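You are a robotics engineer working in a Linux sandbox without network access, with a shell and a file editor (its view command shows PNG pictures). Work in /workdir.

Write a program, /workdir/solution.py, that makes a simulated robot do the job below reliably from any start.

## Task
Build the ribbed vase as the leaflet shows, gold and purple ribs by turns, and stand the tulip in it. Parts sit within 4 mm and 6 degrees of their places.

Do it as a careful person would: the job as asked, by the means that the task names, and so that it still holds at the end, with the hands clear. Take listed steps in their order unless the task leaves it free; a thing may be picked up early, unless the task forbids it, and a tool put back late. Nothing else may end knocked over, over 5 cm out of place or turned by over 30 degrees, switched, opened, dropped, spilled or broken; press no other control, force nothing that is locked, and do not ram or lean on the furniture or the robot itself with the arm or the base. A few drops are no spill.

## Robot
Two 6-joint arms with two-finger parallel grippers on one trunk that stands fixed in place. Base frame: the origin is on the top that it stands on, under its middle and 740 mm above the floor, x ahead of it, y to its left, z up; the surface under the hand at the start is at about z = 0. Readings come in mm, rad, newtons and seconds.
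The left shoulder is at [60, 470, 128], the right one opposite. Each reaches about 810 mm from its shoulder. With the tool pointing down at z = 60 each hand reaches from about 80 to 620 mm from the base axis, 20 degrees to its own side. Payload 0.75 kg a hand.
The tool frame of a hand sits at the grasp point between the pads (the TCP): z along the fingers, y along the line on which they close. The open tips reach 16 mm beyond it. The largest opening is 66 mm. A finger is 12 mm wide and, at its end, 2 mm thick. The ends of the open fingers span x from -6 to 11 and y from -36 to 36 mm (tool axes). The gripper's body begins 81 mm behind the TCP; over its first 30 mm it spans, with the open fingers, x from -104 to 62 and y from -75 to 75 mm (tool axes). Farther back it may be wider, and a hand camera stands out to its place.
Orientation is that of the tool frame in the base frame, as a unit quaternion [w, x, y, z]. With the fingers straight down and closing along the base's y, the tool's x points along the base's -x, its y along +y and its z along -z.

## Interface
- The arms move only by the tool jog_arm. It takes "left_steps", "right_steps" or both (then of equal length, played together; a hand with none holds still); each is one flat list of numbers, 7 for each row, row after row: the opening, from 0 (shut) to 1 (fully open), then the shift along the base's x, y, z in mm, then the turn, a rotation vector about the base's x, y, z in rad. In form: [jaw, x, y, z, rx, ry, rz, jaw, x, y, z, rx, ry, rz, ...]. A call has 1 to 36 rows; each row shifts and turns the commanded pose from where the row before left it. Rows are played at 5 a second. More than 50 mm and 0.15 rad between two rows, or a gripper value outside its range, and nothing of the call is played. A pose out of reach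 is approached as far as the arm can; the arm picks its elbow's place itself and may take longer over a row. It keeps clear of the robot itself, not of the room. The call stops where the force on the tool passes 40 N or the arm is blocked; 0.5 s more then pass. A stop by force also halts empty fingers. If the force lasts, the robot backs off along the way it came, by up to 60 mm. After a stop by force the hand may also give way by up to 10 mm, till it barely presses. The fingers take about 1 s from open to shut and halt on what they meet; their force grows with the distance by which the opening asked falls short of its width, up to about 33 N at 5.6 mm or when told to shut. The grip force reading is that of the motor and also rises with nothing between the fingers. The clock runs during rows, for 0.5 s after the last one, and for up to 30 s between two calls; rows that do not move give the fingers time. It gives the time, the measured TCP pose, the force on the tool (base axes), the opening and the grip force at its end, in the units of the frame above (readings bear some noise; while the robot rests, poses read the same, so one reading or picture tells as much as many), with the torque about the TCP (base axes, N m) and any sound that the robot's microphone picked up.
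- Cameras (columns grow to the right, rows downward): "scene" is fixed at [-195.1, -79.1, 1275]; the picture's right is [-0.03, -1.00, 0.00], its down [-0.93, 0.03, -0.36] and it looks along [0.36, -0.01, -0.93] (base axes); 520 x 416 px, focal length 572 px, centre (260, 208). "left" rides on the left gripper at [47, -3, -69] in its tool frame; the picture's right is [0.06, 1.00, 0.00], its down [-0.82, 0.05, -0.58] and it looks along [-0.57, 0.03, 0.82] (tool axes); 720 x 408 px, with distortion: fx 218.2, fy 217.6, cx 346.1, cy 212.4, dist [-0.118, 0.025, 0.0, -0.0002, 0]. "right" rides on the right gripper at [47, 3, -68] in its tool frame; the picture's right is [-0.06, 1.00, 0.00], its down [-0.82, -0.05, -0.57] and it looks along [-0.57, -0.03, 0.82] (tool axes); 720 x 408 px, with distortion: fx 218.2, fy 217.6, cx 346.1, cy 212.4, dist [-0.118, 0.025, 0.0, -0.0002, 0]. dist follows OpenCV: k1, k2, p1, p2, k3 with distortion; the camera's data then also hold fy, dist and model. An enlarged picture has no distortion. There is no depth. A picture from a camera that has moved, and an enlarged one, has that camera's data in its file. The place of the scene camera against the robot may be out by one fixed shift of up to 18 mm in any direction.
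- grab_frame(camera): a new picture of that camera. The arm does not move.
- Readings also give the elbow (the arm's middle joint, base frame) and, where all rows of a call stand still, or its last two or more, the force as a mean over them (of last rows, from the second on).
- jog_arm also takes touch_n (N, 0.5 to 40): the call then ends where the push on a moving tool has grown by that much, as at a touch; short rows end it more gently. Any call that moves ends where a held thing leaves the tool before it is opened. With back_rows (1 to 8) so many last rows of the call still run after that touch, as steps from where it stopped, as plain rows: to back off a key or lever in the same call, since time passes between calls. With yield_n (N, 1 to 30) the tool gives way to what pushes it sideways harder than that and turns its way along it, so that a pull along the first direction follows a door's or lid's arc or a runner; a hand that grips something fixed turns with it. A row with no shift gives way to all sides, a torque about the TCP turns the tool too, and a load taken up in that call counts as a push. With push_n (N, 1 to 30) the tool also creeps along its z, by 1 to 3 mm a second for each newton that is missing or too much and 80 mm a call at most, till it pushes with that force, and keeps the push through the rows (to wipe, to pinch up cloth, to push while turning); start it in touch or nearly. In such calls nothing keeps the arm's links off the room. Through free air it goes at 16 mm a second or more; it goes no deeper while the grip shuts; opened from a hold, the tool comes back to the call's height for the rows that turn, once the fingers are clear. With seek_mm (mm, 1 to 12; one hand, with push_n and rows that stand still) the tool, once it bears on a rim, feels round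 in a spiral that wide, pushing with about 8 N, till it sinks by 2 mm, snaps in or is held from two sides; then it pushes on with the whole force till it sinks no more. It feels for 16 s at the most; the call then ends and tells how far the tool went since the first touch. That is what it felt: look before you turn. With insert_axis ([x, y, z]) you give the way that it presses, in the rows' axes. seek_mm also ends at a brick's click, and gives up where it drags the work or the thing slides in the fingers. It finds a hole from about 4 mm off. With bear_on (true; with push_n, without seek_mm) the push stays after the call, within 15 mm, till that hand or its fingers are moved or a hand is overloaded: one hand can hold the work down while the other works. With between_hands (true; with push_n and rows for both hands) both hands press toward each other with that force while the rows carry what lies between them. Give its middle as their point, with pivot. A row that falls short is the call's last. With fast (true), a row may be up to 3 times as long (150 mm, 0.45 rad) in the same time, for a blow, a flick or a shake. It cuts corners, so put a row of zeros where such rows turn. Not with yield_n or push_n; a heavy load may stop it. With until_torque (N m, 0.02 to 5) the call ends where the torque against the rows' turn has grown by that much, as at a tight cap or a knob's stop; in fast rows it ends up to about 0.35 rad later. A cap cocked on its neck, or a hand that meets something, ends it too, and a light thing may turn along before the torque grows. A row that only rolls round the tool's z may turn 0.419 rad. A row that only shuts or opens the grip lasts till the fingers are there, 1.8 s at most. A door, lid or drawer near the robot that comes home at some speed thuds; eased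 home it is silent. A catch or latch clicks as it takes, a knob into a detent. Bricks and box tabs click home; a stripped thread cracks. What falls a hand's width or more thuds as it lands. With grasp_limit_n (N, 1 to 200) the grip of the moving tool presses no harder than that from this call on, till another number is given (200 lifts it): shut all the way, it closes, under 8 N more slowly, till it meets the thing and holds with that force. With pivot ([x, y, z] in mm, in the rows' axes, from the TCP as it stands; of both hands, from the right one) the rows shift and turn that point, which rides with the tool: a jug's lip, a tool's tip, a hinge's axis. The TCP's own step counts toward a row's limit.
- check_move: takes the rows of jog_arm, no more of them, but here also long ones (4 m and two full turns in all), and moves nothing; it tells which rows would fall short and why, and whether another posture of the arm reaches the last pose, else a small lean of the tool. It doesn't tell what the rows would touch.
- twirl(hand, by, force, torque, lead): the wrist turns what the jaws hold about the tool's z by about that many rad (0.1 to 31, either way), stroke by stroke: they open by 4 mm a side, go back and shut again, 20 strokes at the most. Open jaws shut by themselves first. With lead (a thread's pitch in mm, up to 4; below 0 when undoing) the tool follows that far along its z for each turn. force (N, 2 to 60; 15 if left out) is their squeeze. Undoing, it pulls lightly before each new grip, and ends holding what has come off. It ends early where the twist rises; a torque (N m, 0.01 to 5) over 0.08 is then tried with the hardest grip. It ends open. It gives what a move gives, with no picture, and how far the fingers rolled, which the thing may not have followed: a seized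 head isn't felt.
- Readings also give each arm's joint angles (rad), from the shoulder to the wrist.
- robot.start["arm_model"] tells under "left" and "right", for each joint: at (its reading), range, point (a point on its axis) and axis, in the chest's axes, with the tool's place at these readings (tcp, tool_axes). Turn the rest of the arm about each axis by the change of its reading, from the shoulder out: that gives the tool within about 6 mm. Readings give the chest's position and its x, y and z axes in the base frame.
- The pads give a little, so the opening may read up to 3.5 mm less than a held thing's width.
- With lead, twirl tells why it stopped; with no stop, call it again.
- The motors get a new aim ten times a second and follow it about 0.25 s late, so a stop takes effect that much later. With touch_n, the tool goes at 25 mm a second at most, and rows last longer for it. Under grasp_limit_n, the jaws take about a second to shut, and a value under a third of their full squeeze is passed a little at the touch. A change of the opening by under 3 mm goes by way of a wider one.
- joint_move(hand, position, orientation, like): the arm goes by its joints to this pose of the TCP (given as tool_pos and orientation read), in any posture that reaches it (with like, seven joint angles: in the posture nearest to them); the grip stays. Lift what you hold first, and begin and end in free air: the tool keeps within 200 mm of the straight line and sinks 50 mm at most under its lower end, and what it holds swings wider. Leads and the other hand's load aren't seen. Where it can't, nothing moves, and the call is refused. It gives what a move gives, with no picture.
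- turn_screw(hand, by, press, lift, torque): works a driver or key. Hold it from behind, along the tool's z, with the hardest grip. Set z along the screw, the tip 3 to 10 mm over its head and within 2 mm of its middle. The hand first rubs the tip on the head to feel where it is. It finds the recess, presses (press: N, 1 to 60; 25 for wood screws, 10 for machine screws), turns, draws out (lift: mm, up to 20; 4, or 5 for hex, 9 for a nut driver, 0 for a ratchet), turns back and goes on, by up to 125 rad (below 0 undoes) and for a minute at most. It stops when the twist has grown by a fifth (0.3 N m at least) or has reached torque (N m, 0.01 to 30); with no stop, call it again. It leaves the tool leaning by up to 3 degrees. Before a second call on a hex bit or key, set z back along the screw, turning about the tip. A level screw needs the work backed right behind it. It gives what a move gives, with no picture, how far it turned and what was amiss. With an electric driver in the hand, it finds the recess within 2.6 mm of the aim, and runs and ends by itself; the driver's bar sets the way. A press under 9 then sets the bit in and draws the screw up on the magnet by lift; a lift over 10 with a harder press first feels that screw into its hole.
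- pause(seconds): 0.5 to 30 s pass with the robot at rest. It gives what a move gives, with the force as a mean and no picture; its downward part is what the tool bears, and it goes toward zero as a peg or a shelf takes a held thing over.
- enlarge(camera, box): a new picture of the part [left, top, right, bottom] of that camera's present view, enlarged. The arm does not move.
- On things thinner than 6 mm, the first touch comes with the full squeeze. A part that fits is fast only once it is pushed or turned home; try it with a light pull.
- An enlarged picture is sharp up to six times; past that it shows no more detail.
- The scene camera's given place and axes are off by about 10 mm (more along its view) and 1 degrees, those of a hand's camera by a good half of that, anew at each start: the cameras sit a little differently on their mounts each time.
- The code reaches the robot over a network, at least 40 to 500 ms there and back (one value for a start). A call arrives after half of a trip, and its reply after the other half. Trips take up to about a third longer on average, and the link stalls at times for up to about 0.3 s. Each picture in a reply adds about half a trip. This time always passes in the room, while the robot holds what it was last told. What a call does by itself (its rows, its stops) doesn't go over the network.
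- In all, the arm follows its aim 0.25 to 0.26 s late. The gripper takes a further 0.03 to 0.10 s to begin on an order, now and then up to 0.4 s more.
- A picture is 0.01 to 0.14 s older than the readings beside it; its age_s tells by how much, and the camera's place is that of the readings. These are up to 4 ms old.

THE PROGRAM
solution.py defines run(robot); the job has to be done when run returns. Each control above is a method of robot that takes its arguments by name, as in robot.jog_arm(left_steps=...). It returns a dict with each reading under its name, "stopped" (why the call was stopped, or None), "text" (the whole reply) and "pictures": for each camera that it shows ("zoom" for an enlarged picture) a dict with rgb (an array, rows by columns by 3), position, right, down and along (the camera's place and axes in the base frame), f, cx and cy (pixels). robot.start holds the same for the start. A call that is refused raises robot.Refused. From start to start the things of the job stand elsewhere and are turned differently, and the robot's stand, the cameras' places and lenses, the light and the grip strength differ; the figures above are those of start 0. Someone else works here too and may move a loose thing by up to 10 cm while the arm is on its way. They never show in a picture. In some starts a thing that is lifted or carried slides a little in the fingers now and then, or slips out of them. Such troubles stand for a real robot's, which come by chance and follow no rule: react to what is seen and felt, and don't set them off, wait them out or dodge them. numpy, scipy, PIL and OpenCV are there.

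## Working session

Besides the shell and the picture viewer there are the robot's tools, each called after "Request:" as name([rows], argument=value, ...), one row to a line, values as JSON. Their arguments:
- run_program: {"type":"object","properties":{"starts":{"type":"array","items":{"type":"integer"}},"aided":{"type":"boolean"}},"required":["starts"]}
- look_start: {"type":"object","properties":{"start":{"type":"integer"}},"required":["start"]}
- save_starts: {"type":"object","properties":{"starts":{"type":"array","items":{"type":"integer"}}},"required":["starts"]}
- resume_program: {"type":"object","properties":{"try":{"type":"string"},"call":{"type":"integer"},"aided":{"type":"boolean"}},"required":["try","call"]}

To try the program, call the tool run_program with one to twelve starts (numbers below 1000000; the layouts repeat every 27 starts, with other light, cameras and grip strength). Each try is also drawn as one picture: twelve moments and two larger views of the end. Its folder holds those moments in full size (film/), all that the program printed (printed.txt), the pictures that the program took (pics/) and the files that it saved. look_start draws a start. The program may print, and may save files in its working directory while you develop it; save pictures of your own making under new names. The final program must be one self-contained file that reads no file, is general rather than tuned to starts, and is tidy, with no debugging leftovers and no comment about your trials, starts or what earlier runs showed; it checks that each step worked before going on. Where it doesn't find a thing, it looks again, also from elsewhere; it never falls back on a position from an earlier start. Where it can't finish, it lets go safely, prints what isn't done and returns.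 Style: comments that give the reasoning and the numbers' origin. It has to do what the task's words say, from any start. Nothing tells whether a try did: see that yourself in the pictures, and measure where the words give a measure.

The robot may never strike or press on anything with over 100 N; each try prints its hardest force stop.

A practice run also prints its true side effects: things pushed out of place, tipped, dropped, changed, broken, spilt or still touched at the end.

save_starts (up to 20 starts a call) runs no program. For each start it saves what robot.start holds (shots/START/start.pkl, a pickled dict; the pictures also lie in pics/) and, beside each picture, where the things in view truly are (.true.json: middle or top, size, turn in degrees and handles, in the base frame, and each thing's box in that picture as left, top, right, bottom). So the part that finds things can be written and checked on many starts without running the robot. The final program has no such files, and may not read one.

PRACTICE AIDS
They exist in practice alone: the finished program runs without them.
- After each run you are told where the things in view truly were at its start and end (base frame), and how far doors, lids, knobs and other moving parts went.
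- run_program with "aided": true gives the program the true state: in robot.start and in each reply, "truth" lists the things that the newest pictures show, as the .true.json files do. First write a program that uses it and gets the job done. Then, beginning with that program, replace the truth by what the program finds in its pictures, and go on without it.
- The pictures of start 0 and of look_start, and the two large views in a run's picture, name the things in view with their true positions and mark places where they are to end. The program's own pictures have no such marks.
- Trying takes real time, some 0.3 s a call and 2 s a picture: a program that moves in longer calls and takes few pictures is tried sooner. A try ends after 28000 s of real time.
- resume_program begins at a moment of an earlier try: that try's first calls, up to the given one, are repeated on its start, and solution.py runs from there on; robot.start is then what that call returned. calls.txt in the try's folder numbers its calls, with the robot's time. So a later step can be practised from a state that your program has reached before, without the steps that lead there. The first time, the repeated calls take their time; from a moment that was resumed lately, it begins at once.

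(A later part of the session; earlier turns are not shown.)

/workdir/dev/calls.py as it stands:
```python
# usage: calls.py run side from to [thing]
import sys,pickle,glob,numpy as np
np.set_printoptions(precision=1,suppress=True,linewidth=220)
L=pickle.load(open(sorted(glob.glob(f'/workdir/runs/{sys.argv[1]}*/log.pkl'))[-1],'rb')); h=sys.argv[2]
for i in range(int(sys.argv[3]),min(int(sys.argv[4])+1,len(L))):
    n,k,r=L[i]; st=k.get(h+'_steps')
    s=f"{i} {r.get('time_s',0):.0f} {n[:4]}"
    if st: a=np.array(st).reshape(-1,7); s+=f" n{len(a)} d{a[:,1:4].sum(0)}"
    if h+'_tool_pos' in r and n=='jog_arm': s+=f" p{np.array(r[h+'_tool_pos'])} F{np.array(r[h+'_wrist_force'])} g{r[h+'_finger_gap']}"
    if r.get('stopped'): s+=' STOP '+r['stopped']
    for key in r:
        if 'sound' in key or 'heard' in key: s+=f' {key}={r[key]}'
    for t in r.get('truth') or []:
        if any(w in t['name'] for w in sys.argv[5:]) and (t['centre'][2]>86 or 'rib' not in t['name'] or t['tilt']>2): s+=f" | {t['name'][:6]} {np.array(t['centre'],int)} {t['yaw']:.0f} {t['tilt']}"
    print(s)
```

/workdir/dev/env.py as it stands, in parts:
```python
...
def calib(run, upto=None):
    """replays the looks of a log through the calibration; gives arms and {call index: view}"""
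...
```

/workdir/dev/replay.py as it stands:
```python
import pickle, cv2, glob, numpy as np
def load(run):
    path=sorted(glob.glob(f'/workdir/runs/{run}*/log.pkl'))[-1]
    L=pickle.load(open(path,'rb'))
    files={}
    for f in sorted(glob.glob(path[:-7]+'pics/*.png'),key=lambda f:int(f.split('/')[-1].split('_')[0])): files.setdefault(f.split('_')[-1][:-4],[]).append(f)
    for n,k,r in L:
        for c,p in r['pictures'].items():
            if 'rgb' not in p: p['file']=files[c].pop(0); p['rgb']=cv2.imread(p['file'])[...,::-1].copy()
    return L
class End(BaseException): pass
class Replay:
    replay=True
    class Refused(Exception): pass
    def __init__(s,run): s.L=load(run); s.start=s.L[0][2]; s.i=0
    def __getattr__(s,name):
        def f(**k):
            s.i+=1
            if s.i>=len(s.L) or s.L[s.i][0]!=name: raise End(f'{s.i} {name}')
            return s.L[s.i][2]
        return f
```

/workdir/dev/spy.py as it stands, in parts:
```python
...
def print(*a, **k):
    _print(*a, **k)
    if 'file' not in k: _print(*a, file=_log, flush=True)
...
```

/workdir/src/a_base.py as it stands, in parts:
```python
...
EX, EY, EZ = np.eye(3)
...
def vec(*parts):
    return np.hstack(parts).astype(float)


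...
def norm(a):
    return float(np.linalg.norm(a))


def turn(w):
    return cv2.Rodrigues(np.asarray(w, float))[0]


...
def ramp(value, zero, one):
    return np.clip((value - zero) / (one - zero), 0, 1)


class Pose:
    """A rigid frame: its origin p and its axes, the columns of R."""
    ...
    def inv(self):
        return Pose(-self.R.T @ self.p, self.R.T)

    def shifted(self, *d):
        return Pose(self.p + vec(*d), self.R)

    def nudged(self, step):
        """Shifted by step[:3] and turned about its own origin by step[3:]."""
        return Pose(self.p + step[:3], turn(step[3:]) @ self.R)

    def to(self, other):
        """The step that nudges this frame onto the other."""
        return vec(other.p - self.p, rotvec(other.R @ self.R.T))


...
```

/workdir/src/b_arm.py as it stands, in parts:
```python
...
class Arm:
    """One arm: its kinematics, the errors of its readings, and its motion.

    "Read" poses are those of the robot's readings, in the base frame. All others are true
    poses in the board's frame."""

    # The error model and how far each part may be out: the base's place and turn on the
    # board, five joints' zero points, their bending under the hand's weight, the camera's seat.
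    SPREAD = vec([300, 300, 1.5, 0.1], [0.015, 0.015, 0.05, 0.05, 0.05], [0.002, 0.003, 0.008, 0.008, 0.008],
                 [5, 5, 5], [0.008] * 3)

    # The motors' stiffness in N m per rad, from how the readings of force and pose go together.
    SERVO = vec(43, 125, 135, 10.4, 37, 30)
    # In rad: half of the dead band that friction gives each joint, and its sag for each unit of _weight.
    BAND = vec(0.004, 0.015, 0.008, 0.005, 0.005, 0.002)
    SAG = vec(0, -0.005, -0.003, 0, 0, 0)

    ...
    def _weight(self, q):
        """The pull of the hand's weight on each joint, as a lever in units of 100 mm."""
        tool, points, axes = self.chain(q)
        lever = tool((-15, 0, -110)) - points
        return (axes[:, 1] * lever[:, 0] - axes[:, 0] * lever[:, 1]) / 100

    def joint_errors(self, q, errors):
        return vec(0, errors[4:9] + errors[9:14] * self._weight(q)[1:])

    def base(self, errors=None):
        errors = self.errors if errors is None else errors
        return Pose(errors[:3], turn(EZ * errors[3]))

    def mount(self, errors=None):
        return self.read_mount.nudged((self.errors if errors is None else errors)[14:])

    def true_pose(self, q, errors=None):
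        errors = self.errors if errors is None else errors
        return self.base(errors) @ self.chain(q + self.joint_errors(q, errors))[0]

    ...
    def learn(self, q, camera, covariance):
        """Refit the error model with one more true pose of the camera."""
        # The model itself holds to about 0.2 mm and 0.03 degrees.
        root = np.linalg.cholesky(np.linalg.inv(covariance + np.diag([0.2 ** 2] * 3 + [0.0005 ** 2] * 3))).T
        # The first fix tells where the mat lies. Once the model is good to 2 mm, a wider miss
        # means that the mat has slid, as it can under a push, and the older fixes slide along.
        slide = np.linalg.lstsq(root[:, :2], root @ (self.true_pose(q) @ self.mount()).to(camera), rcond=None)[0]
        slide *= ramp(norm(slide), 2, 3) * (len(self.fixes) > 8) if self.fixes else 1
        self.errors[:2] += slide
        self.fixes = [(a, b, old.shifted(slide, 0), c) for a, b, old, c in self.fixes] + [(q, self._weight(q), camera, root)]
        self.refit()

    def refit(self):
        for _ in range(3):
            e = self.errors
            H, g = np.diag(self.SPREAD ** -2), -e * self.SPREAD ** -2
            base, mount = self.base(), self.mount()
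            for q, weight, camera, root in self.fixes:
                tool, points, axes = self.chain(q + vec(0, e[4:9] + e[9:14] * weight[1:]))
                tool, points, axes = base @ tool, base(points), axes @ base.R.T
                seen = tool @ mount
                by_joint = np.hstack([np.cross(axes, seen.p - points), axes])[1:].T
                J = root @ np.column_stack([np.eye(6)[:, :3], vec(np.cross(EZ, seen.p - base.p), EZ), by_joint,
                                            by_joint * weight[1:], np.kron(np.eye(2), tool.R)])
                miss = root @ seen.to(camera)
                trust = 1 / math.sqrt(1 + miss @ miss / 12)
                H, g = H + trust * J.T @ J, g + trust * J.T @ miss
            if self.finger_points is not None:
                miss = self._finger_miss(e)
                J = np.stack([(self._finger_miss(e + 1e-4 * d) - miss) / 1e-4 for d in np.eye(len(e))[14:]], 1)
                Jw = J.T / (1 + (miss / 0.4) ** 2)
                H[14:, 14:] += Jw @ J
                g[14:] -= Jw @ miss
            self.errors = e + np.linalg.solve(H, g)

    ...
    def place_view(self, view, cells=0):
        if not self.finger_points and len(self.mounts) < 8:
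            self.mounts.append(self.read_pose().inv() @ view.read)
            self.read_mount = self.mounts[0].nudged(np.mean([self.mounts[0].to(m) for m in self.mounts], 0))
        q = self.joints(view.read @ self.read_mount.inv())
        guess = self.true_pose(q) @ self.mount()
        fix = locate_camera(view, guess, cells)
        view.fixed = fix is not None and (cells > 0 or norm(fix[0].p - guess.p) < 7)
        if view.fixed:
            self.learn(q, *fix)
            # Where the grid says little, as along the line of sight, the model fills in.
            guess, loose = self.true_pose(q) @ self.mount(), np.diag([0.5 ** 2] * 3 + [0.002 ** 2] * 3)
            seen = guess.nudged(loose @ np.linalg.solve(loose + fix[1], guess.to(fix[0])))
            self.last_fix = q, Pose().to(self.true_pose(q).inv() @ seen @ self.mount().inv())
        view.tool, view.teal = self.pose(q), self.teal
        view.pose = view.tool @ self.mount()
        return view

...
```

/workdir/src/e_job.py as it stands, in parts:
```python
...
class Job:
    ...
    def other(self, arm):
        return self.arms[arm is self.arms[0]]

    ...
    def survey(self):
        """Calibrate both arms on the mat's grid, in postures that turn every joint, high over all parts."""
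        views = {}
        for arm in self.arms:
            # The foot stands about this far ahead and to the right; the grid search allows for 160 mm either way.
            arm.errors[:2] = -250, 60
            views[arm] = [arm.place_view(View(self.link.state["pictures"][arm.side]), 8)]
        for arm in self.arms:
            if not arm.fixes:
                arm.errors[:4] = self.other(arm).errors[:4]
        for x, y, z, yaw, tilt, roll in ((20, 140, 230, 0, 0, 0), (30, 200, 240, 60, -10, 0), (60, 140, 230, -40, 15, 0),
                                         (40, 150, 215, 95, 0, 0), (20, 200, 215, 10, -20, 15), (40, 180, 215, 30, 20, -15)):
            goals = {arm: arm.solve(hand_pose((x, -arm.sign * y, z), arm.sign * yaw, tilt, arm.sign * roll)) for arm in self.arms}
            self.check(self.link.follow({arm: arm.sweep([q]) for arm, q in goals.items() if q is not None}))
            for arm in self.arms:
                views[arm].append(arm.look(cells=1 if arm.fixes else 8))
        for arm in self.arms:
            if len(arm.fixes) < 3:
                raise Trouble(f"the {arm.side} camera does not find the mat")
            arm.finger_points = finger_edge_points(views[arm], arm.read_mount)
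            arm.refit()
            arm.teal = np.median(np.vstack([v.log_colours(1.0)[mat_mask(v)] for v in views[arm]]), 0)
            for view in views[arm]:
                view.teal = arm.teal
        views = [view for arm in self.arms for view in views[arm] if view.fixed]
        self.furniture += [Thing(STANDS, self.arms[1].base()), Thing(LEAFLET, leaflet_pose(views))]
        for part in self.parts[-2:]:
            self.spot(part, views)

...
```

```bash
cd /workdir && cut -c1-220 runs/023_start100/spy.txt; python3 dev/calls.py 023_start100 left 26 60 gold | cut -c1-230; echo; grep -n -A14 DROPPED runs/023_start101/spy.txt | cut -c1-220
```

```text
[40 #18] survey fixes [5, 5] leaflet [204.   0.   0.] est [-127.4 -147.3    8.5] err [-2.4 -0.3 -4.5] tilt 10/12 yaw -1/-118 | est [107.3 -40.8  17.4] err [-0.7 -1.8 -0.6] tilt 96/85 yaw -51/-53[0.42, 0.57, 0.54, 0.54]
== gold rib 1 from call 18
[40 #18] choose gold rib 1 right>270 score -2 at [ 0.  0. 70.] z [-0.3  0.  -1. ] drop 0
[79 #28] take gap 5.7 [0.72] slip [-0.1  0.   1.1  0.   0.1  0. ]
DROPPED gold rib 1 at [-35.5 136.3 109.3] call 32
a move was cut short: stopped in row 14 (right hand): the arm was blocked; the commanded pose is now the measured one
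[96 #35] choose gold rib 1 right>270 score -10 at [ 0.  0. 70.] z [-0.3  0.  -1. ] drop 0
a move was cut short: stopped in row 6 (right hand): the arm was blocked; the commanded pose is now the measured one
[101 #37] choose gold rib 1 right>270 score -16 at [ 0.  0. 70.] z [-0.3  0.  -1. ] drop 0
a move was cut short: stopped in row 5 (right hand): the arm was blocked; the commanded pose is now the measured one
[107 #39] choose gold rib 1 right>270 score -22 at [ 0.  0. 70.] z [-0.3  0.  -1. ] drop 0
a move was cut short: stopped in row 5 (right hand): the arm was blocked; the commanded pose is now the measured one
[113 #41] choose gold rib 1 right>270 score -28 at [ 0.  0. 70.] z [-0.3  0.  -1. ] drop 0
a move was cut short: stopped in row 5 (right hand): the arm was blocked; the commanded pose is now the measured one
[118 #43] choose gold rib 1 right>270 score -34 at [ 0.  0. 70.] z [-0.3  0.  -1. ] drop 0
a move was cut short: stopped in row 5 (right hand): the arm was blocked; the commanded pose is now the measured one
[124 #45] choose gold rib 1 right>270 score -40 at [ 0.  0. 70.] z [-0.3  0.  -1. ] drop 0
a move was cut short: stopped in row 5 (right hand): the arm was blocked; the commanded pose is now the measured one
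[129 #47] choose gold rib 1 right>270 score -46 at [ 0.  0. 70.] z [-0.3  0.  -1. ] drop 0
a move was cut short: stopped in row 5 (right hand): the arm was blocked; the commanded pose is now the measured one
[134 #49] choose gold rib 1 right>270 score -52 at [ 0.  0. 70.] z [-0.3  0.  -1. ] drop 0
a move was cut short: stopped in row 5 (right hand): the arm was blocked; the commanded pose is now the measured one
[140 #51] choose gold rib 1 right>270 score -58 at [ 0.  0. 70.] z [-0.3  0.  -1. ] drop 0
[168 #64] measure_foot [0. 0.] 0.0 [0.04, 0.02] true [([248.0, -149.0], -103.0), ([273.0, -153.0], -102.0)]
[168 #64] measure_grip est [  6.  -45.8 112.4] err [-2.   1.2 11.4] tilt 15/11 yaw -88/-90 tip moved [18.4  0.8 18.8] turned [-0.1 11.2 -0.6] [0.43, 0.34, 0.35, 0.35]
[312 #121] lower True est [ -0.1 -37.8  95.3] err [ 0.9 15.2 -1.7] tilt 1/36 yaw -90/-91 calls 56
[342 #132] measure gold rib 1 False est [ -0.  -41.2  88. ] err [  0.  -34.2  30. ] tilt 0/90 yaw -90/19 [0.09] off [0. 0. 0.]
[372 #141] measure gold rib 1 False est [-180.7 -177.1    6.8] err [-180.7 -170.1  -51.2] tilt 100/90 yaw 150/19 [0.49, 0.33, 0.42, 0.18]
[407 #153] measure gold rib 1 True est [-61.3 218.2  19.7] err [-13.3  20.2 -64.3] tilt 77/0 yaw 21/167 [0.77, 0.79, 0.73, 0.54]
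no grasp brings the gold rib 1 to its place
[436 #160] measure gold rib 1 False est [-61.3 218.2  19.7] err [-13.3  20.2 -64.3] tilt 77/0 yaw 21/167 [0.0]
[496 #179] measure gold rib 1 False est [ 58.3 291.3  11. ] err [106.3  93.3 -73. ] tilt 90/0 yaw 136/168 [0.1, 0.74, 0.05, 0.13]
[524 #188] measure gold rib 1 False est [91.6 39.5 11.6] err [141.6  46.5 -46.4] tilt 92/90 yaw 11/19 [0.6, 0.69, 0.6, 0.27]
[560 #198] measure gold rib 1 False est [ 12.4 269.1  11.2] err [ 78.4  77.1 -75.8] tilt 91/16 yaw -149/166 [0.0, 0.28, 0.26, 0.24]
the gold rib 1 is nowhere to be seen
not done: the gold rib 1 is not in its place
26 75 jog_ p[228.2 420.8 291. ] F[-0.4  0.3 -0.7] g65.9 | gold v [ 140 -247   13] -118 12
27 77 jog_ p[228.2 420.8 291. ] F[-1.7  0.5  0.4] g65.9 | gold v [ 140 -247   13] -118 12
28 79 jog_ p[228.2 420.8 291. ] F[-0.7 -0.2  0.1] g65.9 | gold v [ 140 -247   13] -118 12
29 82 jog_ p[228.3 420.8 291. ] F[ 0.9 -0.1  0.3] g65.9 | gold v [230  35  94] 180 0 | gold v [ 140 -247   13] -118 12
30 85 jog_ p[228.3 420.8 291. ] F[ 0.1  0.2 -0.5] g65.9 | gold v [230  36 109] 180 0 | gold v [ 140 -247   13] -118 12
31 86 jog_ p[228.3 420.8 291. ] F[-0.8 -0.5 -0.7] g65.9 | gold v [ 140 -247   13] -118 12
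32 88 jog_ p[228.3 420.8 291. ] F[ 0.   0.4 -0.3] g65.9 | gold v [ 140 -247   13] -118 12
33 90 jog_ p[228.3 420.8 291. ] F[-1.5  0.2  0.2] g65.9 | gold v [ 140 -247   13] -118 12
34 94 jog_ p[228.4 420.7 290.9] F[0.3 0.2 0.3] g65.9 STOP stopped in row 14 (right hand): the arm was blocked; the commanded pose is now the measured one | gold v [  97 -258   12] -133 12
35 96 paus | gold v [  97 -258   12] -133 12
36 99 jog_ p[228.4 420.7 290.9] F[-0.3  0.4  0.1] g65.9 STOP stopped in row 6 (right hand): the arm was blocked; the commanded pose is now the measured one | gold v [244  -6  85] 164 3 | gold v [  96 -258   12] -133 12
37 101 paus | gold v [  96 -258   12] -133 12
38 105 jog_ p[228.4 420.7 290.9] F[-0.1  0.6 -0.4] g65.9 STOP stopped in row 5 (right hand): the arm was blocked; the commanded pose is now the measured one | gold v [244  -8  86] 165 4 | gold v [  96 -258   12] -133 12
39 107 paus | gold v [244  -8  87] 164 4 | gold v [  96 -258   12] -133 12
40 110 jog_ p[228.4 420.7 290.9] F[ 0.4 -0.4  0.1] g65.9 STOP stopped in row 5 (right hand): the arm was blocked; the commanded pose is now the measured one | gold v [244 -10  87] 165 6 | gold v [  96 -258   12] -133 12
41 113 paus | gold v [244  -9  88] 164 5 | gold v [  96 -258   12] -133 12
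42 116 jog_ p[228.4 420.7 290.9] F[ 0.   0.4 -0.2] g65.9 STOP stopped in row 5 (right hand): the arm was blocked; the commanded pose is now the measured one | gold v [243 -12  88] 165 7 | gold v [  96 -258   12] -133 12
43 118 paus | gold v [243 -11  89] 164 7 | gold v [  96 -258   12] -133 12
44 121 jog_ p[228.5 420.7 290.9] F[-0.8 -0.2 -0.4] g65.9 STOP stopped in row 5 (right hand): the arm was blocked; the commanded pose is now the measured one | gold v [243 -13  89] 165 9 | gold v [  96 -258   12] -133 12
45 124 paus | gold v [243 -13  90] 164 8 | gold v [  96 -258   12] -133 12
46 127 jog_ p[228.5 420.6 290.9] F[-0.5  1.1  0.4] g65.9 STOP stopped in row 5 (right hand): the arm was blocked; the commanded pose is now the measured one | gold v [242 -15  90] 165 10 | gold v [  96 -258   12] -133 12
47 129 paus | gold v [243 -15  91] 164 10 | gold v [  96 -258   12] -133 12
48 132 jog_ p[228.5 420.6 290.9] F[-1.   1.1  0.4] g65.9 STOP stopped in row 5 (right hand): the arm was blocked; the commanded pose is now the measured one | gold v [242 -17  91] 164 12 | gold v [  96 -258   12] -133 12
49 134 paus | gold v [243 -16  92] 164 11 | gold v [  96 -258   12] -133 12
50 138 jog_ p[228.5 420.6 290.8] F[ 0.1 -0.2  0.4] g65.9 STOP stopped in row 5 (right hand): the arm was blocked; the commanded pose is now the measured one | gold v [242 -19  93] 163 13 | gold v [  96 -258   12] -133 12
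51 140 paus | gold v [243 -18  95] 161 12 | gold v [  96 -258   12] -133 12
52 144 jog_ p[228.5 420.6 290.8] F[0.6 0.7 0.2] g65.9 | gold v [265 -41  92] 79 26 | gold v [  96 -258   12] -133 12
53 152 jog_ p[228.5 420.6 290.8] F[ 0.1 -0.6 -0.8] g65.9 | gold v [ 275 -146  101] -90 12 | gold v [  94 -261   12] -134 12
54 0 grab | gold v [ 275 -146  101] -90 12 | gold v [  94 -261   12] -134 12
55 162 jog_ n34 d[ -58.1 -487.4  -68.7] p[169.4 -67.5 211.4] F[-0.2 -1.  -0.4] g65.9 | gold v [ 274 -147  101] -90 12 | gold v [  94 -261   12] -134 12
56 0 grab | gold v [ 274 -147  101] -90 12 | gold v [  94 -261   12] -134 12
57 0 enla | gold v [ 274 -147  101] -90 12 | gold v [  94 -261   12] -134 12
58 168 jog_ n20 d[131.1  35.7  -2.2] p[301.7 -31.2 208.9] F[-7.4 11.8 -6.8] g65.9 | gold v [ 273 -147  101] -90 11 | gold v [  94 -261   12] -134 12
59 0 grab | gold v [ 273 -147  101] -90 11 | gold v [  94 -261   12] -134 12
60 0 enla | gold v [ 273 -147  101] -90 11 | gold v [  94 -261   12] -134 12

22:DROPPED gold rib 3 at [-31.9 127.2 131.3] call 159
23-[457 #171] measure_foot [-0.5 -1.6] 1.3 [0.82, 1.0] true [([265.0, -101.0], -88.0), ([290.0, -100.0], -90.0)]
24-[457 #171] measure_grip est [-57.6  32.9  97. ] err [-1.6 -0.1  1. ] tilt 14/14 yaw 150/150 tip moved [32.3 -1.8 20.5] turned [ 0.6 14.5 -0.1] [0.99]
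25-[510 #188] lower True est [-36.8  15.7  89.7] err [-0.8 -1.3  1.7] tilt 1/1 yaw 151/152 calls 15
26-[533 #198] measure gold rib 3 True est [-35.8  19.9  90.2] err [0.2 1.9 2.2] tilt 0/0 yaw 158/152 [0.79] off [0.4 2.1 0.3]
27-== purple rib 1 from call 198
28-[533 #198] choose purple rib 1 right>air score -9 at [-14.   0. 102.] z [ 0.8  0.  -0.6] drop 0
29-[567 #207] take gap 5.9 [1.0] slip [-0.   0.  -0.5  0.   0.   0. ]
30-[605 #218] measure_grip est [-43.6 114.6 266.9] err [-0.6  0.6  1.9] tilt 5/5 yaw 91/90 tip moved [-0.9 -1.9  1.1] turned [-0.1  0.4  0.4] [1.0]
31-[642 #232] take gap 5.7 [0.86] slip [ 0.5  0.   0.2 -0.   0.   0. ]
32-[642 #232] choose purple rib 1 left>90 score -5 at [ 6.  0. 60.] z [-0.7  0.  -0.7] drop 0
33-[700 #246] measure_foot [-0.  -1.5] 1.7 [0.48, 0.62] true [([265.0, -101.0], -88.0), ([290.0, -100.0], -90.0)]
34-[700 #246] measure_grip est [  0.2  56.7 121.7] err [0.2 0.7 0.7] tilt 0/0 yaw 91/92 tip moved [ 0.9 -0.2  0.4] turned [ 0.3  0.4 -0.1] [0.99]
35-[746 #262] lower True est [-0.4 37.6 88.7] err [-0.4  0.6 -0.3] tilt 0/2 yaw 92/92 calls 15
36-[776 #273] measure purple rib 1 True est [-1.4 39.9 89.2] err [-0.4 -0.1  1.2] tilt 0/0 yaw 92/92 [0.97] off [0.1 1.  0.4]
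```

```bash
cd /workdir && grep -A30 "== purple rib 2" runs/023_start102/spy.txt | cut -c1-220;  grep -A22 "== tube" runs/023_start103/spy.txt | cut -c1-220
```

```text
== purple rib 2 from call 253
[646 #253] choose purple rib 2 right>330 score -2 at [ 0.  0. 60.] z [-0.5  0.  -0.9] drop 0
[663 #261] take gap 5.9 [0.99] slip [-0.2 -0.  -0.3  0.  -0.2 -0. ]
DROPPED purple rib 2 at [  29.5 -118.5  167.9] call 266
the purple rib 2 slipped out of the fingers
[708 #279] measure purple rib 2 True est [  54.4 -159.2   32.9] err [ 1.4 -1.2  0.9] tilt 96/95 yaw 55/55 [0.6, 0.63, 0.73, 0.97]
[708 #279] choose purple rib 2 right>rack -190 score -39 at [ 5.   9.8 54.9] z [-0.  -0.8 -0.6] drop 0
[728 #287] take gap 54.0 [1.0] slip [ 0.   0.3  0.  -0.1 -0.   0. ]
the purple rib 2 cannot be made out in the fingers
no grasp brings the purple rib 2 to its place
no grasp brings the purple rib 2 to its place
no grasp brings the purple rib 2 to its place
no grasp brings the purple rib 2 to its place
no grasp brings the purple rib 2 to its place
no grasp brings the purple rib 2 to its place
no grasp brings the purple rib 2 to its place
no grasp brings the purple rib 2 to its place
no grasp brings the purple rib 2 to its place
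no grasp brings the purple rib 2 to its place
not done: the purple rib 2 is not in its place
== tube from call 364
[960 #364] choose tube right>tube score -4 at [  6.1   0.  155.5] z [-0.9  0.  -0.5] drop 8
[998 #374] take gap 22.9 [0.91] slip [ 0.2 -0.   0.1  0.   0.  -0. ]
DROPPED tube at [ 78.6 143.4 143.5] call 379
the tube slipped out of the fingers
[1055 #391] measure tube True est [60.2 96.1 20.6] err [0.2 0.1 0.6] tilt 90/90 yaw 34/34 [0.91, 0.91, 0.92, 0.97]
[1055 #391] choose tube right>tube score -16 at [  4.9   0.  156.9] z [-0.7  0.  -0.7] drop 8
[1086 #400] take gap 22.2 [1.0] slip [ 0.   1.1 -0.3  0.4 -0.   0. ]
[1125 #415] measure_foot [ 0.7 -0.2] 0.4 [0.91, 0.0] true [([266.0, -100.0], -90.0), ([290.0, -100.0], -90.0)]
[1125 #415] measure_grip est [ -0.5   0.2 266. ] err [-0.5 -0.8  2. ] tilt 1/1 yaw 90/75 tip moved [ 1.2 -0.7  0.2] turned [ 0.1  0.2 -0.2] [0.96]
[1174 #432] lower True est [  0.6   0.8 101.8] err [-0.4 -0.2  0.8] tilt 0/0 yaw 90/76 calls 16
[1200 #442] measure tube True est [ 0.3 -2.  94. ] err [-0.7 -3.   1. ] tilt 1/0 yaw -1/76 [0.94] off [0.5 0.7 1.3]
== collar from call 442
[1216 #448] measure collar True est [ -20.3 -300.1   14.8] err [-0.3 -1.1 -0.2] tilt 1/0 yaw 3/-6 [0.89]
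[1216 #448] choose collar right>collar score -0 at [ 0.   0.  17.5] z [ 0.  0. -1.] drop 0
[1233 #456] take gap 56.3 [0.83] slip [-0.1 -0.2  0.2 -0.1  0.1  0. ]
[1263 #466] measure_grip est [  4.3   0.1 197.1] err [-0.7 -0.9  1.1] tilt 1/1 yaw 30/20 tip moved [-0.5  0.3  0.1] turned [-0.7 -0.1  0.5] [0.84]
[1295 #478] lower True est [  2.1   1.9 148.9] err [-0.9 -1.1 -0.1] tilt 1/0 yaw 30/20 calls 11
[1325 #489] measure collar True est [  1.1   1.  149.2] err [-0.9 -0.   0.2] tilt 0/0 yaw 2/20 [0.78] off [0.3 0.5 0.3]
== tulip from call 489
[1338 #495] measure tulip True est [179.3 -47.5  12.2] err [0.3 0.5 1.2] tilt 87/86 yaw 175/-13 [0.86]
[1338 #495] choose tulip right>tulip score -4 at [  8.   0. 164.] z [-1.  0. -0.] drop 8
[1361 #503] take gap 6.6 [0.96] slip [-0.  -0.4  0.6 -0.1  0.  -0. ]
```

```bash
cd /workdir && python3 - <<'E'
import glob,re,numpy as np
for f in sorted(glob.glob('runs/*/spy.txt')):
    n=0; big=[]
    for l in open(f):
        m=re.search(r'tip moved \[(.*?)\] turned \[(.*?)\]',l)
        if m:
            t=np.array(m[1].split(),float); r=np.array(m[2].split(),float); n+=1
            if np.linalg.norm(t)>4.5 or abs(r).max()>2.5: big.append((l.split(']')[0][1:],t.tolist(),r.tolist()))
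    print(f.split('/')[1],n,big)
E
```

```text
019_start21 10 []
019_start4 12 [('1316 #472', [0.6, 6.0, 2.8], [-0.8, 1.8, -1.7]), ('1457 #532', [-2.9, -2.8, -9.2], [0.6, -3.9, 0.9])]
019_start5 16 [('1266 #499', [2.7, 4.0, 1.5], [-1.4, 1.1, -0.3]), ('1296 #512', [1.6, -4.0, 1.5], [1.4, 0.3, 1.2]), ('1437 #574', [-1.5, 1.8, 4.9], [-0.3, 1.3, -0.6]), ('1467 #587', [1.0, -1.8, -4.1], [1.1, -1.4, 0.1])]
019_start8 12 []
020_start1 11 [('401 #165', [-3.9, -1.8, -2.1], [0.6, -0.8, 0.2])]
020_start3 10 [('227 #96', [1.9, -0.3, 4.5], [-0.1, 1.7, 0.2])]
021_start41 10 [('1188 #472', [-2.0, 2.5, 5.9], [-0.5, -1.9, 0.4])]
021_start43 10 []
021_start52 4 [('550 #198', [5.1, 1.6, 6.2], [-0.0, 1.7, 0.1])]
021_start56 6 []
021_start59 10 []
021_start62 10 []
023_start100 1 [('168 #64', [18.4, 0.8, 18.8], [-0.1, 11.2, -0.6])]
023_start101 11 [('457 #171', [32.3, -1.8, 20.5], [0.6, 14.5, -0.1]), ('1387 #494', [4.2, -2.0, 7.1], [-0.2, 2.3, 0.2])]
023_start102 5 []
023_start103 11 []
023_start104 10 [('977 #379', [2.2, 0.9, 8.3], [-0.5, 2.5, 0.5])]
023_start105 6 [('653 #234', [3.0, -1.6, -3.3], [0.2, -0.7, -0.4]), ('812 #300', [-13.0, -1.1, 3.0], [-0.2, -8.4, -0.1])]
```

```bash
cd /workdir && python3 dev/calls.py 023_start102 right 284 305 purple | cut -c1-230; cat > /tmp/t1.py <<'E'
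exec(open('/workdir/dev/jobs.py').read())
L=load('023_start102')
from PIL import Image
fs=sorted(glob.glob('/workdir/runs/023_start102/pics/*.png')); print(len(fs),fs[-12:])
E
python3 /tmp/t1.py
```

```text
284 723 jog_ n8 d[ -6.9  17.2 -13.9] p[ 264.2 -273.2   46.9] F[ 2.6  1.2 -1.9] g65.8 | purple [216 -58  88] 90 0 | purple [ 268 -258   32] 55 95
285 725 jog_ n7 d[-2.7  6.7 -5. ] p[ 262.2 -266.9   42.1] F[ 2.3  0.3 -2.1] g65.8 | purple [216 -58  88] 90 0 | purple [ 268 -258   32] 55 95
286 726 jog_ n6 d[-1.9  3.8 -2.9] p[ 259.6 -263.3   39.3] F[-1.9  0.  -0.5] g65.8 | purple [216 -58  88] 90 0 | purple [ 268 -258   32] 55 95
287 728 jog_ n2 d[0. 0. 0.] p[ 259.9 -263.1   39.6] F[-2.1  0.2  0.4] g54.0 | purple [216 -58  88] 90 0 | purple [ 268 -259   32] 54 95
288 730 jog_ n11 d[-0.2 -0.5 20. ] p[ 259.  -263.5   57.9] F[ 4.  1. -2.] g54.0 | purple [216 -58  88] 90 0 | purple [ 267 -259   51] 54 95
289 733 jog_ n9 d[-0.2 -0.4 19.7] p[ 258.4 -264.3   77.5] F[-4.3 -1.2 -2.8] g54.0 | purple [216 -58  88] 90 0 | purple [ 267 -260   71] 54 95
290 737 jog_ n10 d[-44.2   7.6  70.9] p[ 216.1 -257.3  143.7] F[-0.8 -0.9 -7.3] g54.0 | purple [216 -58  88] 90 0 | purple [ 217 -253  135] 60 103
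291 744 jog_ n36 d[-21.1 -24.  -34.2] p[ 195.7 -280.4  115.9] F[ 0.5 -2.1 -1.1] g54.0 | purple [216 -58  88] 90 0 | purple [ 190 -293  113] 3 1
292 0 grab | purple [216 -58  88] 90 0 | purple [ 190 -293  113] 3 1
293 747 jog_ n9 d[-1.2 -3.1 40.3] p[ 195.5 -282.4  155.4] F[ 2.1  5.8 -0.1] g54.0 | purple [216 -58  88] 90 0 | purple [ 190 -295  153] 3 1
294 0 grab | purple [216 -58  88] 90 0 | purple [ 190 -295  153] 3 1
295 750 jog_ n9 d[-0.8 -2.1 40.1] p[ 194.7 -285.6  195.1] F[-0.4 -0.3 -0.8] g54.0 | purple [216 -58  88] 90 0 | purple [ 190 -298  193] 3 1
296 0 grab | purple [216 -58  88] 90 0 | purple [ 190 -298  192] 3 1
297 758 jog_ p[ 194.6 -285.1  195.1] F[ 1.   0.3 -0.6] g54.0 | purple [216 -58  88] 90 0 | purple [ 190 -297  192] 3 1
298 0 grab | purple [216 -58  88] 90 0 | purple [ 190 -297  192] 3 1
299 0 enla | purple [216 -58  88] 90 0 | purple [ 190 -297  193] 3 1
300 767 jog_ n13 d[ 96.6 -27.9 -63. ] p[ 290.7 -313.4  131.2] F[ 2.   1.8 -0.8] g54.0 | purple [216 -58  88] 90 0 | purple [ 286 -326  128] 3 1
301 770 jog_ n12 d[  1.    0.7 -38.3] p[ 291.  -312.8   93.2] F[-0.6 -1.1 -0.1] g54.0 | purple [216 -58  88] 90 0 | purple [ 285 -326   90] 3 1
302 772 jog_ n8 d[  0.3  -0.2 -10. ] p[ 291.5 -312.6   83.8] F[-0.8 -0.4  0.7] g54.0 | purple [216 -58  88] 90 0
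303 774 jog_ n5 d[0.4 1.  0.5] p[ 291.5 -312.5   83.8] F[-1.7 -0.9  0.3] g54.0 | purple [216 -58  88] 90 0
304 775 jog_ n2 d[0. 0. 0.] p[ 291.4 -312.4   83.7] F[-1.1 -0.9  0.3] g66.0 | purple [216 -58  88] 90 0
305 777 jog_ n9 d[-0.8 16.3 12. ] p[ 289.1 -296.6   95.6] F[-4.2 -6.3 -0.8] g66.0 | purple [216 -58  88] 90 0
99 ['/workdir/runs/023_start102/pics/317_zoom.png', '/workdir/runs/023_start102/pics/319_right.png', '/workdir/runs/023_start102/pics/320_zoom.png', '/workdir/runs/023_start102/pics/322_right.png', '/workdir/runs/023_start102/pics/323_zoom.png', '/workdir/runs/023_start102/pics/326_right.png', '/workdir/runs/023_start102/pics/327_zoom.png', '/workdir/runs/023_start102/pics/337_right.png', '/workdir/runs/023_start102/pics/339_right.png', '/workdir/runs/023_start102/pics/341_right.png', '/workdir/runs/023_start102/pics/344_left.png', '/workdir/runs/023_start102/pics/345_zoom.png']
```

```bash
cd /workdir && rm -f /tmp/a.png; python3 - <<'E'
import cv2,numpy as np,glob
d='runs/023_start102/pics/'
print([f.split('/')[-1] for f in sorted(glob.glob(d+'2[7-9]*.png'))])
ims=[cv2.resize(cv2.imread(glob.glob(d+f'{n}_*.png')[0]),(720,408)) for n in (279,282,296,298,299,292)]
cv2.imwrite('/tmp/a.png',np.vstack([np.hstack(ims[:3]),np.hstack(ims[3:])]))
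E
```

```text
['290_right.png', '291_zoom.png', '295_right.png', '296_zoom.png', '298_right.png', '299_zoom.png']Traceback (most recent call last):
  File "<stdin>", line 4, in <module>
IndexError: list index out of range
```

View /tmp/a.png

```text
The path /tmp/a.png does not exist. Please provide a valid path.
```

```bash
cd /workdir && rm -f /tmp/a.png; cat > /tmp/t1.py <<'E'
exec(open('/workdir/dev/env.py').read())
L=load('023_start102')
ims=[cv2.resize(list(L[n][2]['pictures'].values())[0]['rgb'][...,::-1],(720,408)) for n in (279,282,296,298,299,292)]
cv2.imwrite('/tmp/a.png',np.vstack([np.hstack(ims[:3]),np.hstack(ims[3:])]))
E
python3 /tmp/t1.py
```

```text
(no output)
```

View /tmp/a.png

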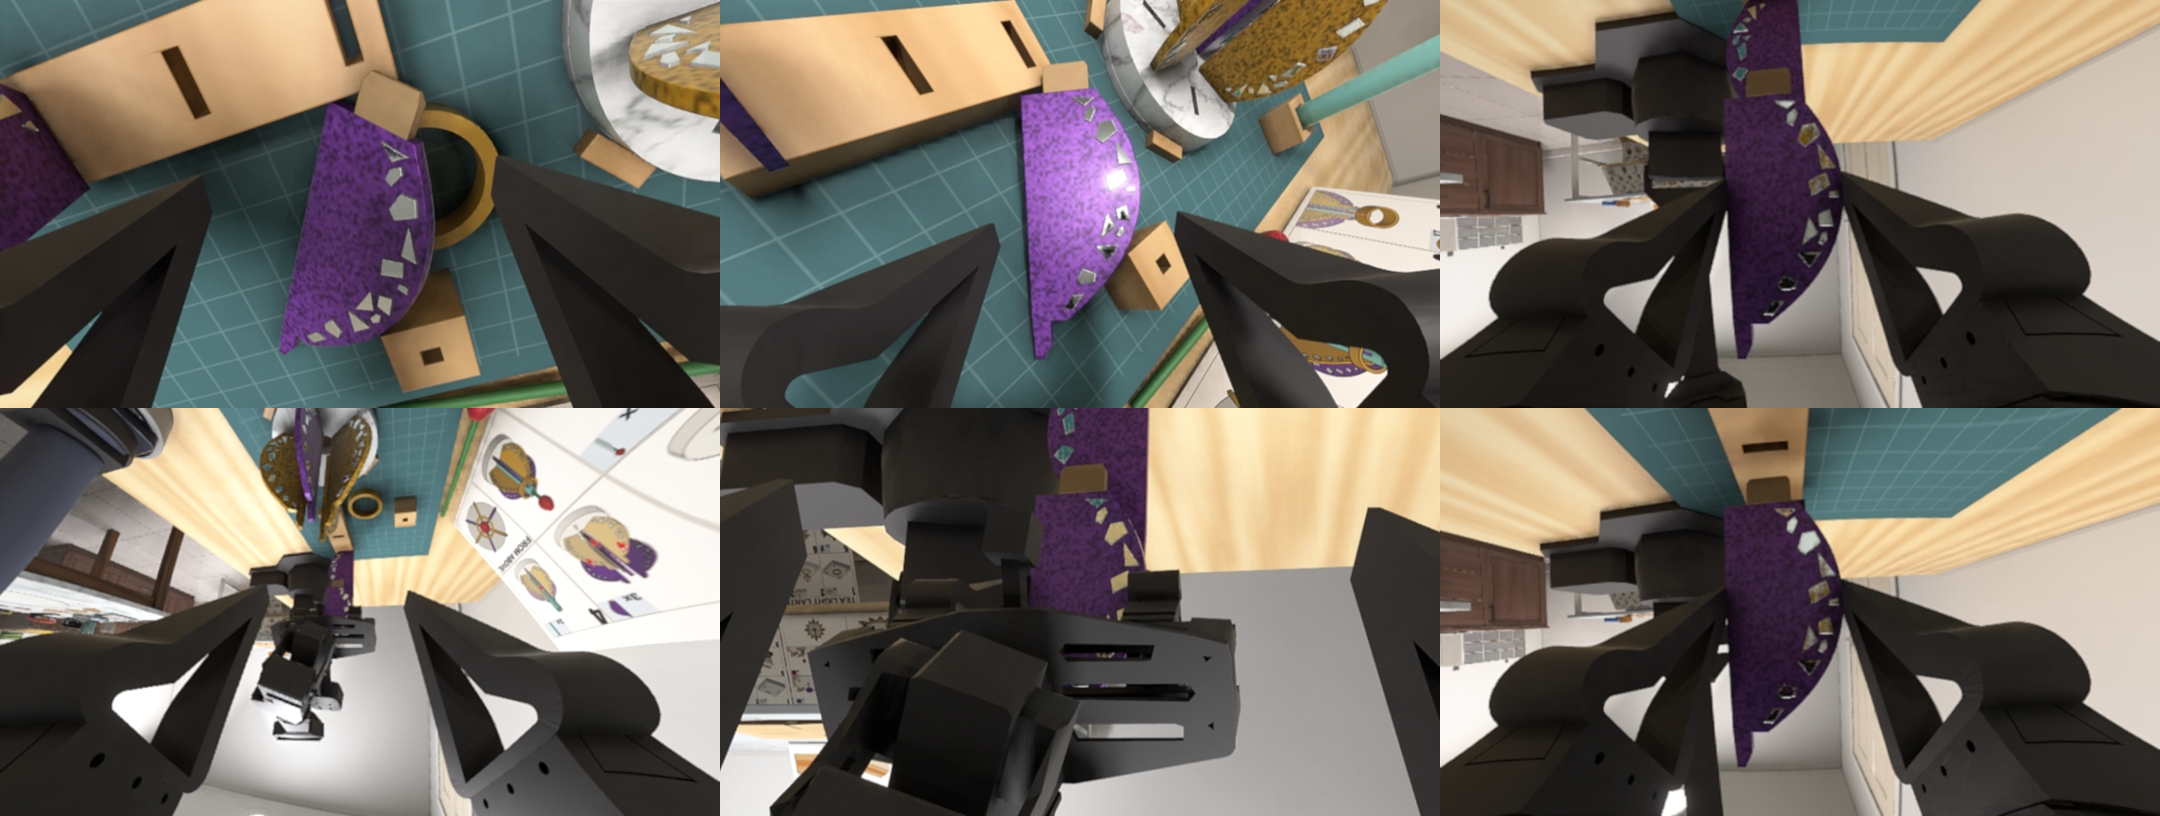

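```bash
cd /workdir && rm -f /tmp/a.png; cat > /tmp/t1.py <<'E'
exec(open('/workdir/dev/env.py').read())
L=load('023_start103')
ns=[i for i in range(380,397) if L[i][0]=='enlarge']; print(ns)
ims=[cv2.resize(list(L[n][2]['pictures'].values())[0]['rgb'][...,::-1],(900,510)) for n in ns][:4]
cv2.imwrite('/tmp/a.png',np.vstack([np.hstack(ims[:2]),np.hstack(ims[2:])]))
E
python3 /tmp/t1.py
```

```text
[385, 388, 391, 395]
```

View /tmp/a.png

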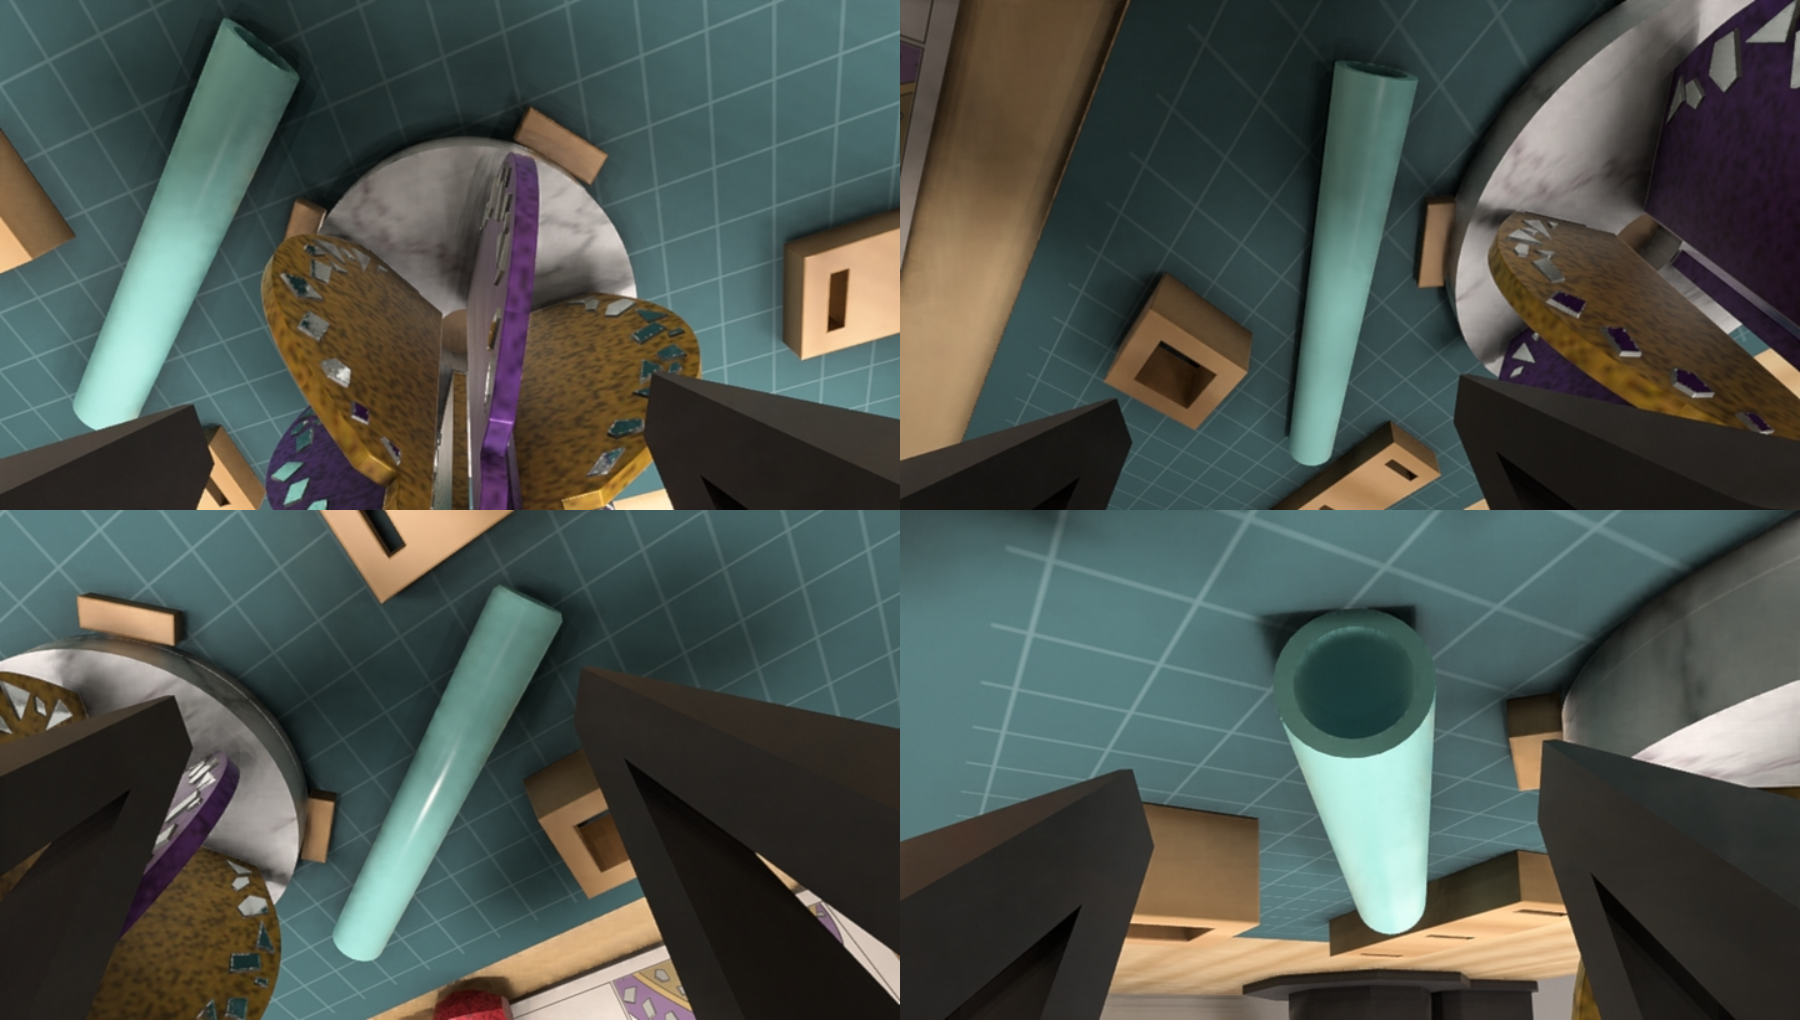

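```bash
cd /workdir && cp -r src src_023 && python3 - <<'E'
import re
p='src/b_arm.py'; s=open(p).read()
def rep(a,b,n=1):
    global s
    assert s.count(a)==n,(a,s.count(a)); s=s.replace(a,b)
rep('''    # The error model and how far each part may be out: the base's place and turn on the
    # board, five joints' zero points, their bending under the hand's weight, the camera's seat.
    SPREAD = vec([300, 300, 1.5, 0.1], [0.015''','''    # The error model and how far each part may be out: the shoulder's place and turn on the
    # board, five joints' zero points, their bending under the hand's weight, the camera's seat.
    SPREAD = vec([300, 300, 2, 0.008, 0.008, 0.1], [0.015''')
rep("return vec(0, errors[4:9] + errors[9:14] * self._weight(q)[1:])","return vec(0, errors[6:11] + errors[11:16] * self._weight(q)[1:])")
rep("return Pose(errors[:3], turn(EZ * errors[3]))","return Pose(self.shoulder).nudged(errors[:6]) @ Pose(-self.shoulder)")
rep("(self.errors if errors is None else errors)[14:])","(self.errors if errors is None else errors)[16:])")
rep('''        slide = np.linalg.lstsq(root[:, :2], root @ (self.true_pose(q) @ self.mount()).to(camera), rcond=None)[0]
        slide *= ramp(norm(slide), 2, 3) * (len(self.fixes) > 8) if self.fixes else 1
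        self.errors[:2] += slide
        self.fixes = [(a, b, old.shifted(slide, 0), c) for a, b, old, c in self.fixes] + [(q, self._weight(q), camera, root)]
''','''        guess = self.true_pose(q) @ self.mount()
        x, y, yaw = np.linalg.lstsq(root[:, [0, 1, 5]], root @ guess.to(camera), rcond=None)[0]
        share = ramp(norm((x, y, 200 * yaw)), 2.5, 3.5) * (len(self.fixes) > 8) if self.fixes else 1
        slide = guess.nudged(share * vec(x, y, 0, 0, 0, yaw)) @ guess.inv()
        self.errors[:6] = Pose(self.shoulder).to(slide @ self.base() @ Pose(self.shoulder))
        self.fixes = [(a, b, slide @ old, c) for a, b, old, c in self.fixes] + [(q, self._weight(q), camera, root)]
''')
rep("q + vec(0, e[4:9] + e[9:14] * weight[1:])","q + vec(0, e[6:11] + e[11:16] * weight[1:])")
rep('''                by_joint = np.hstack([np.cross(axes, seen.p - points), axes])[1:].T
                J = root @ np.column_stack([np.eye(6)[:, :3], vec(np.cross(EZ, seen.p - base.p), EZ), by_joint,
                                            by_joint * weight[1:], np.kron(np.eye(2), tool.R)])
''','''                by_base = np.hstack([np.cross(np.eye(3), seen.p - points[0]), np.eye(3)]).T
                by_joint = np.hstack([np.cross(axes, seen.p - points), axes])[1:].T
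                J = root @ np.hstack([np.eye(6)[:, :3], by_base, by_joint, by_joint * weight[1:], np.kron(np.eye(2), tool.R)])
''')
rep("np.eye(len(e))[14:]","np.eye(len(e))[16:]")
rep("H[14:, 14:] += Jw @ J","H[16:, 16:] += Jw @ J")
rep("g[14:] -= Jw @ miss","g[16:] -= Jw @ miss")
rep("(cells > 0 or norm(fix[0].p - guess.p) < 7)","(cells > 0 or norm((fix[0].p - guess.p) * [1, 1, 0.6]) < 7)")
open(p,'w').write(s)
p='src/e_job.py'; s=open(p).read()
rep("arm.errors[:4] = self.other(arm).errors[:4]","arm.errors[:2] = self.other(arm).errors[:2]")
open(p,'w').write(s)
E
cat > dev/model.py <<'E'
# how well the model predicts each new fix, and what the finger edges change
exec(open('/workdir/dev/env.py').read())
_learn=Arm.learn
for run in sys.argv[1:]:
    RAW={'left':[], 'right':[]}
    def learn(arm,q,camera,cov):
        m=(arm.true_pose(q)@arm.mount()).to(camera); e=arm.errors.copy()
        _learn(arm,q,camera,cov); RAW[arm.side].append((m,np.sqrt(np.trace(cov[:3,:3])),arm.errors.copy(),q,len(arm.fixes)))
    Arm.learn=learn
    L,A,V=calib(run)
    for h,a in A.items():
        M=np.array([r[0] for r in RAW[h][7:] if r[1]<1]); d=np.linalg.norm(M[:,:3],axis=1)
        s=f"{run} {h} n{len(M)} med {np.median(d):.1f} p90 {np.percentile(d,90):.1f} max {d.max():.1f} tilt {np.degrees(a.errors[3:5])}"
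        if a.finger_points is not None:
            import copy as cp
            final=a.mount(); F=a.fixes; fp=a.finger_points; out=[]
            for n,pts in ((6,fp),(6,None),(len(F),None)):
                b=cp.copy(a); b.fixes=F[:n]; b.finger_points=pts; b.errors=a.errors.copy()
                for _ in range(3): b.refit()
                out.append((b.mount()@final.inv()).p)
            s+=' fingers: '+' '.join(map(str,out))
        print(s,flush=True)
E
export OMP_NUM_THREADS=1; (python3 dev/model.py 023_start105 023_start101 023_start102 023_start103 023_start104 > /tmp/o1.txt 2>&1 & python3 dev/model.py 021_start41 021_start43 021_start59 021_start62 020_start1 020_start3 > /tmp/o2.txt 2>&1; wait); cat /tmp/o1.txt /tmp/o2.txt
```

```text
023_start105 left n34 med 0.7 p90 1.4 max 2.3 tilt [-0.3  0.2]
023_start105 right n33 med 0.8 p90 1.6 max 2.3 tilt [ 0.1 -1.1]
023_start101 left n51 med 1.0 p90 1.7 max 3.3 tilt [-0.3 -0.4]
023_start101 right n77 med 0.7 p90 1.7 max 2.9 tilt [-0.2 -0.7]
023_start102 left n28 med 1.0 p90 1.9 max 2.2 tilt [-0.2 -0.4] fingers: [ 0.   0.5 -2. ] [ 0.1  0.5 -2. ] [ 0. -0.  0.]
023_start102 right n45 med 0.7 p90 1.3 max 2.0 tilt [ 0.1 -0.3] fingers: [-0.5 -0.  -2.1] [-0.4 -0.2 -2.1] [ 0. -0.  0.]
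023_start103 left n48 med 0.9 p90 1.5 max 2.9 tilt [-0.1 -0.5] fingers: [ 0.4  0.4 -1.8] [ 0.5  0.6 -2.1] [-0.  0. -0.]
023_start103 right n84 med 1.4 p90 2.4 max 3.6 tilt [ 0.1 -0.1] fingers: [ 0.5 -0.1 -0.9] [ 0.4  0.1 -0.7] [0. 0. 0.]
023_start104 left n54 med 1.0 p90 1.8 max 2.3 tilt [-0.2  0.1]
023_start104 right n94 med 1.1 p90 2.3 max 6.8 tilt [0.2 0.1] fingers: [ 0.7 -0.4 -1.6] [ 0.8 -0.3 -1.6] [0. 0. 0.]
021_start41 left n46 med 0.8 p90 1.4 max 2.0 tilt [0.1 0.1]
021_start41 right n75 med 0.8 p90 1.4 max 4.3 tilt [-0.1 -0. ] fingers: [-0.4 -0.3  0.3] [-0.4 -0.4  0.2] [-0. -0. -0.]
021_start43 left n47 med 0.9 p90 1.7 max 2.4 tilt [-0.4  0.1]
021_start43 right n77 med 0.7 p90 1.6 max 4.6 tilt [-0.2  0.1] fingers: [0.  0.5 0.3] [0.  0.4 0.5] [ 0. -0.  0.]
021_start59 left n43 med 0.8 p90 1.9 max 2.7 tilt [-0.1 -0.6]
021_start59 right n75 med 0.8 p90 1.6 max 3.1 tilt [ 0.1 -0.1]
021_start62 left n55 med 0.9 p90 2.3 max 3.5 tilt [-0.   0.3] fingers: [ 0.3  0.5 -1.8] [ 0.4  0.7 -1.7] [0. 0. 0.]
021_start62 right n70 med 0.9 p90 1.7 max 4.6 tilt [-0. -0.]
020_start1 left n50 med 0.9 p90 1.8 max 3.2 tilt [-0.1 -0.3]
020_start1 right n80 med 0.9 p90 1.7 max 4.6 tilt [ 0.2 -0.7] fingers: [ 0.2 -0.7 -1.2] [ 0.5 -0.8 -1.4] [0. 0. 0.]
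020_start3 left n66 med 1.0 p90 2.0 max 3.3 tilt [-0.1 -0.1]
020_start3 right n37 med 2.2 p90 6.4 max 8.9 tilt [0.  0.5] fingers: [ 1.3  1.3 -3.4] [ 1.3  1.6 -3.1] [0. 0. 0.]
```

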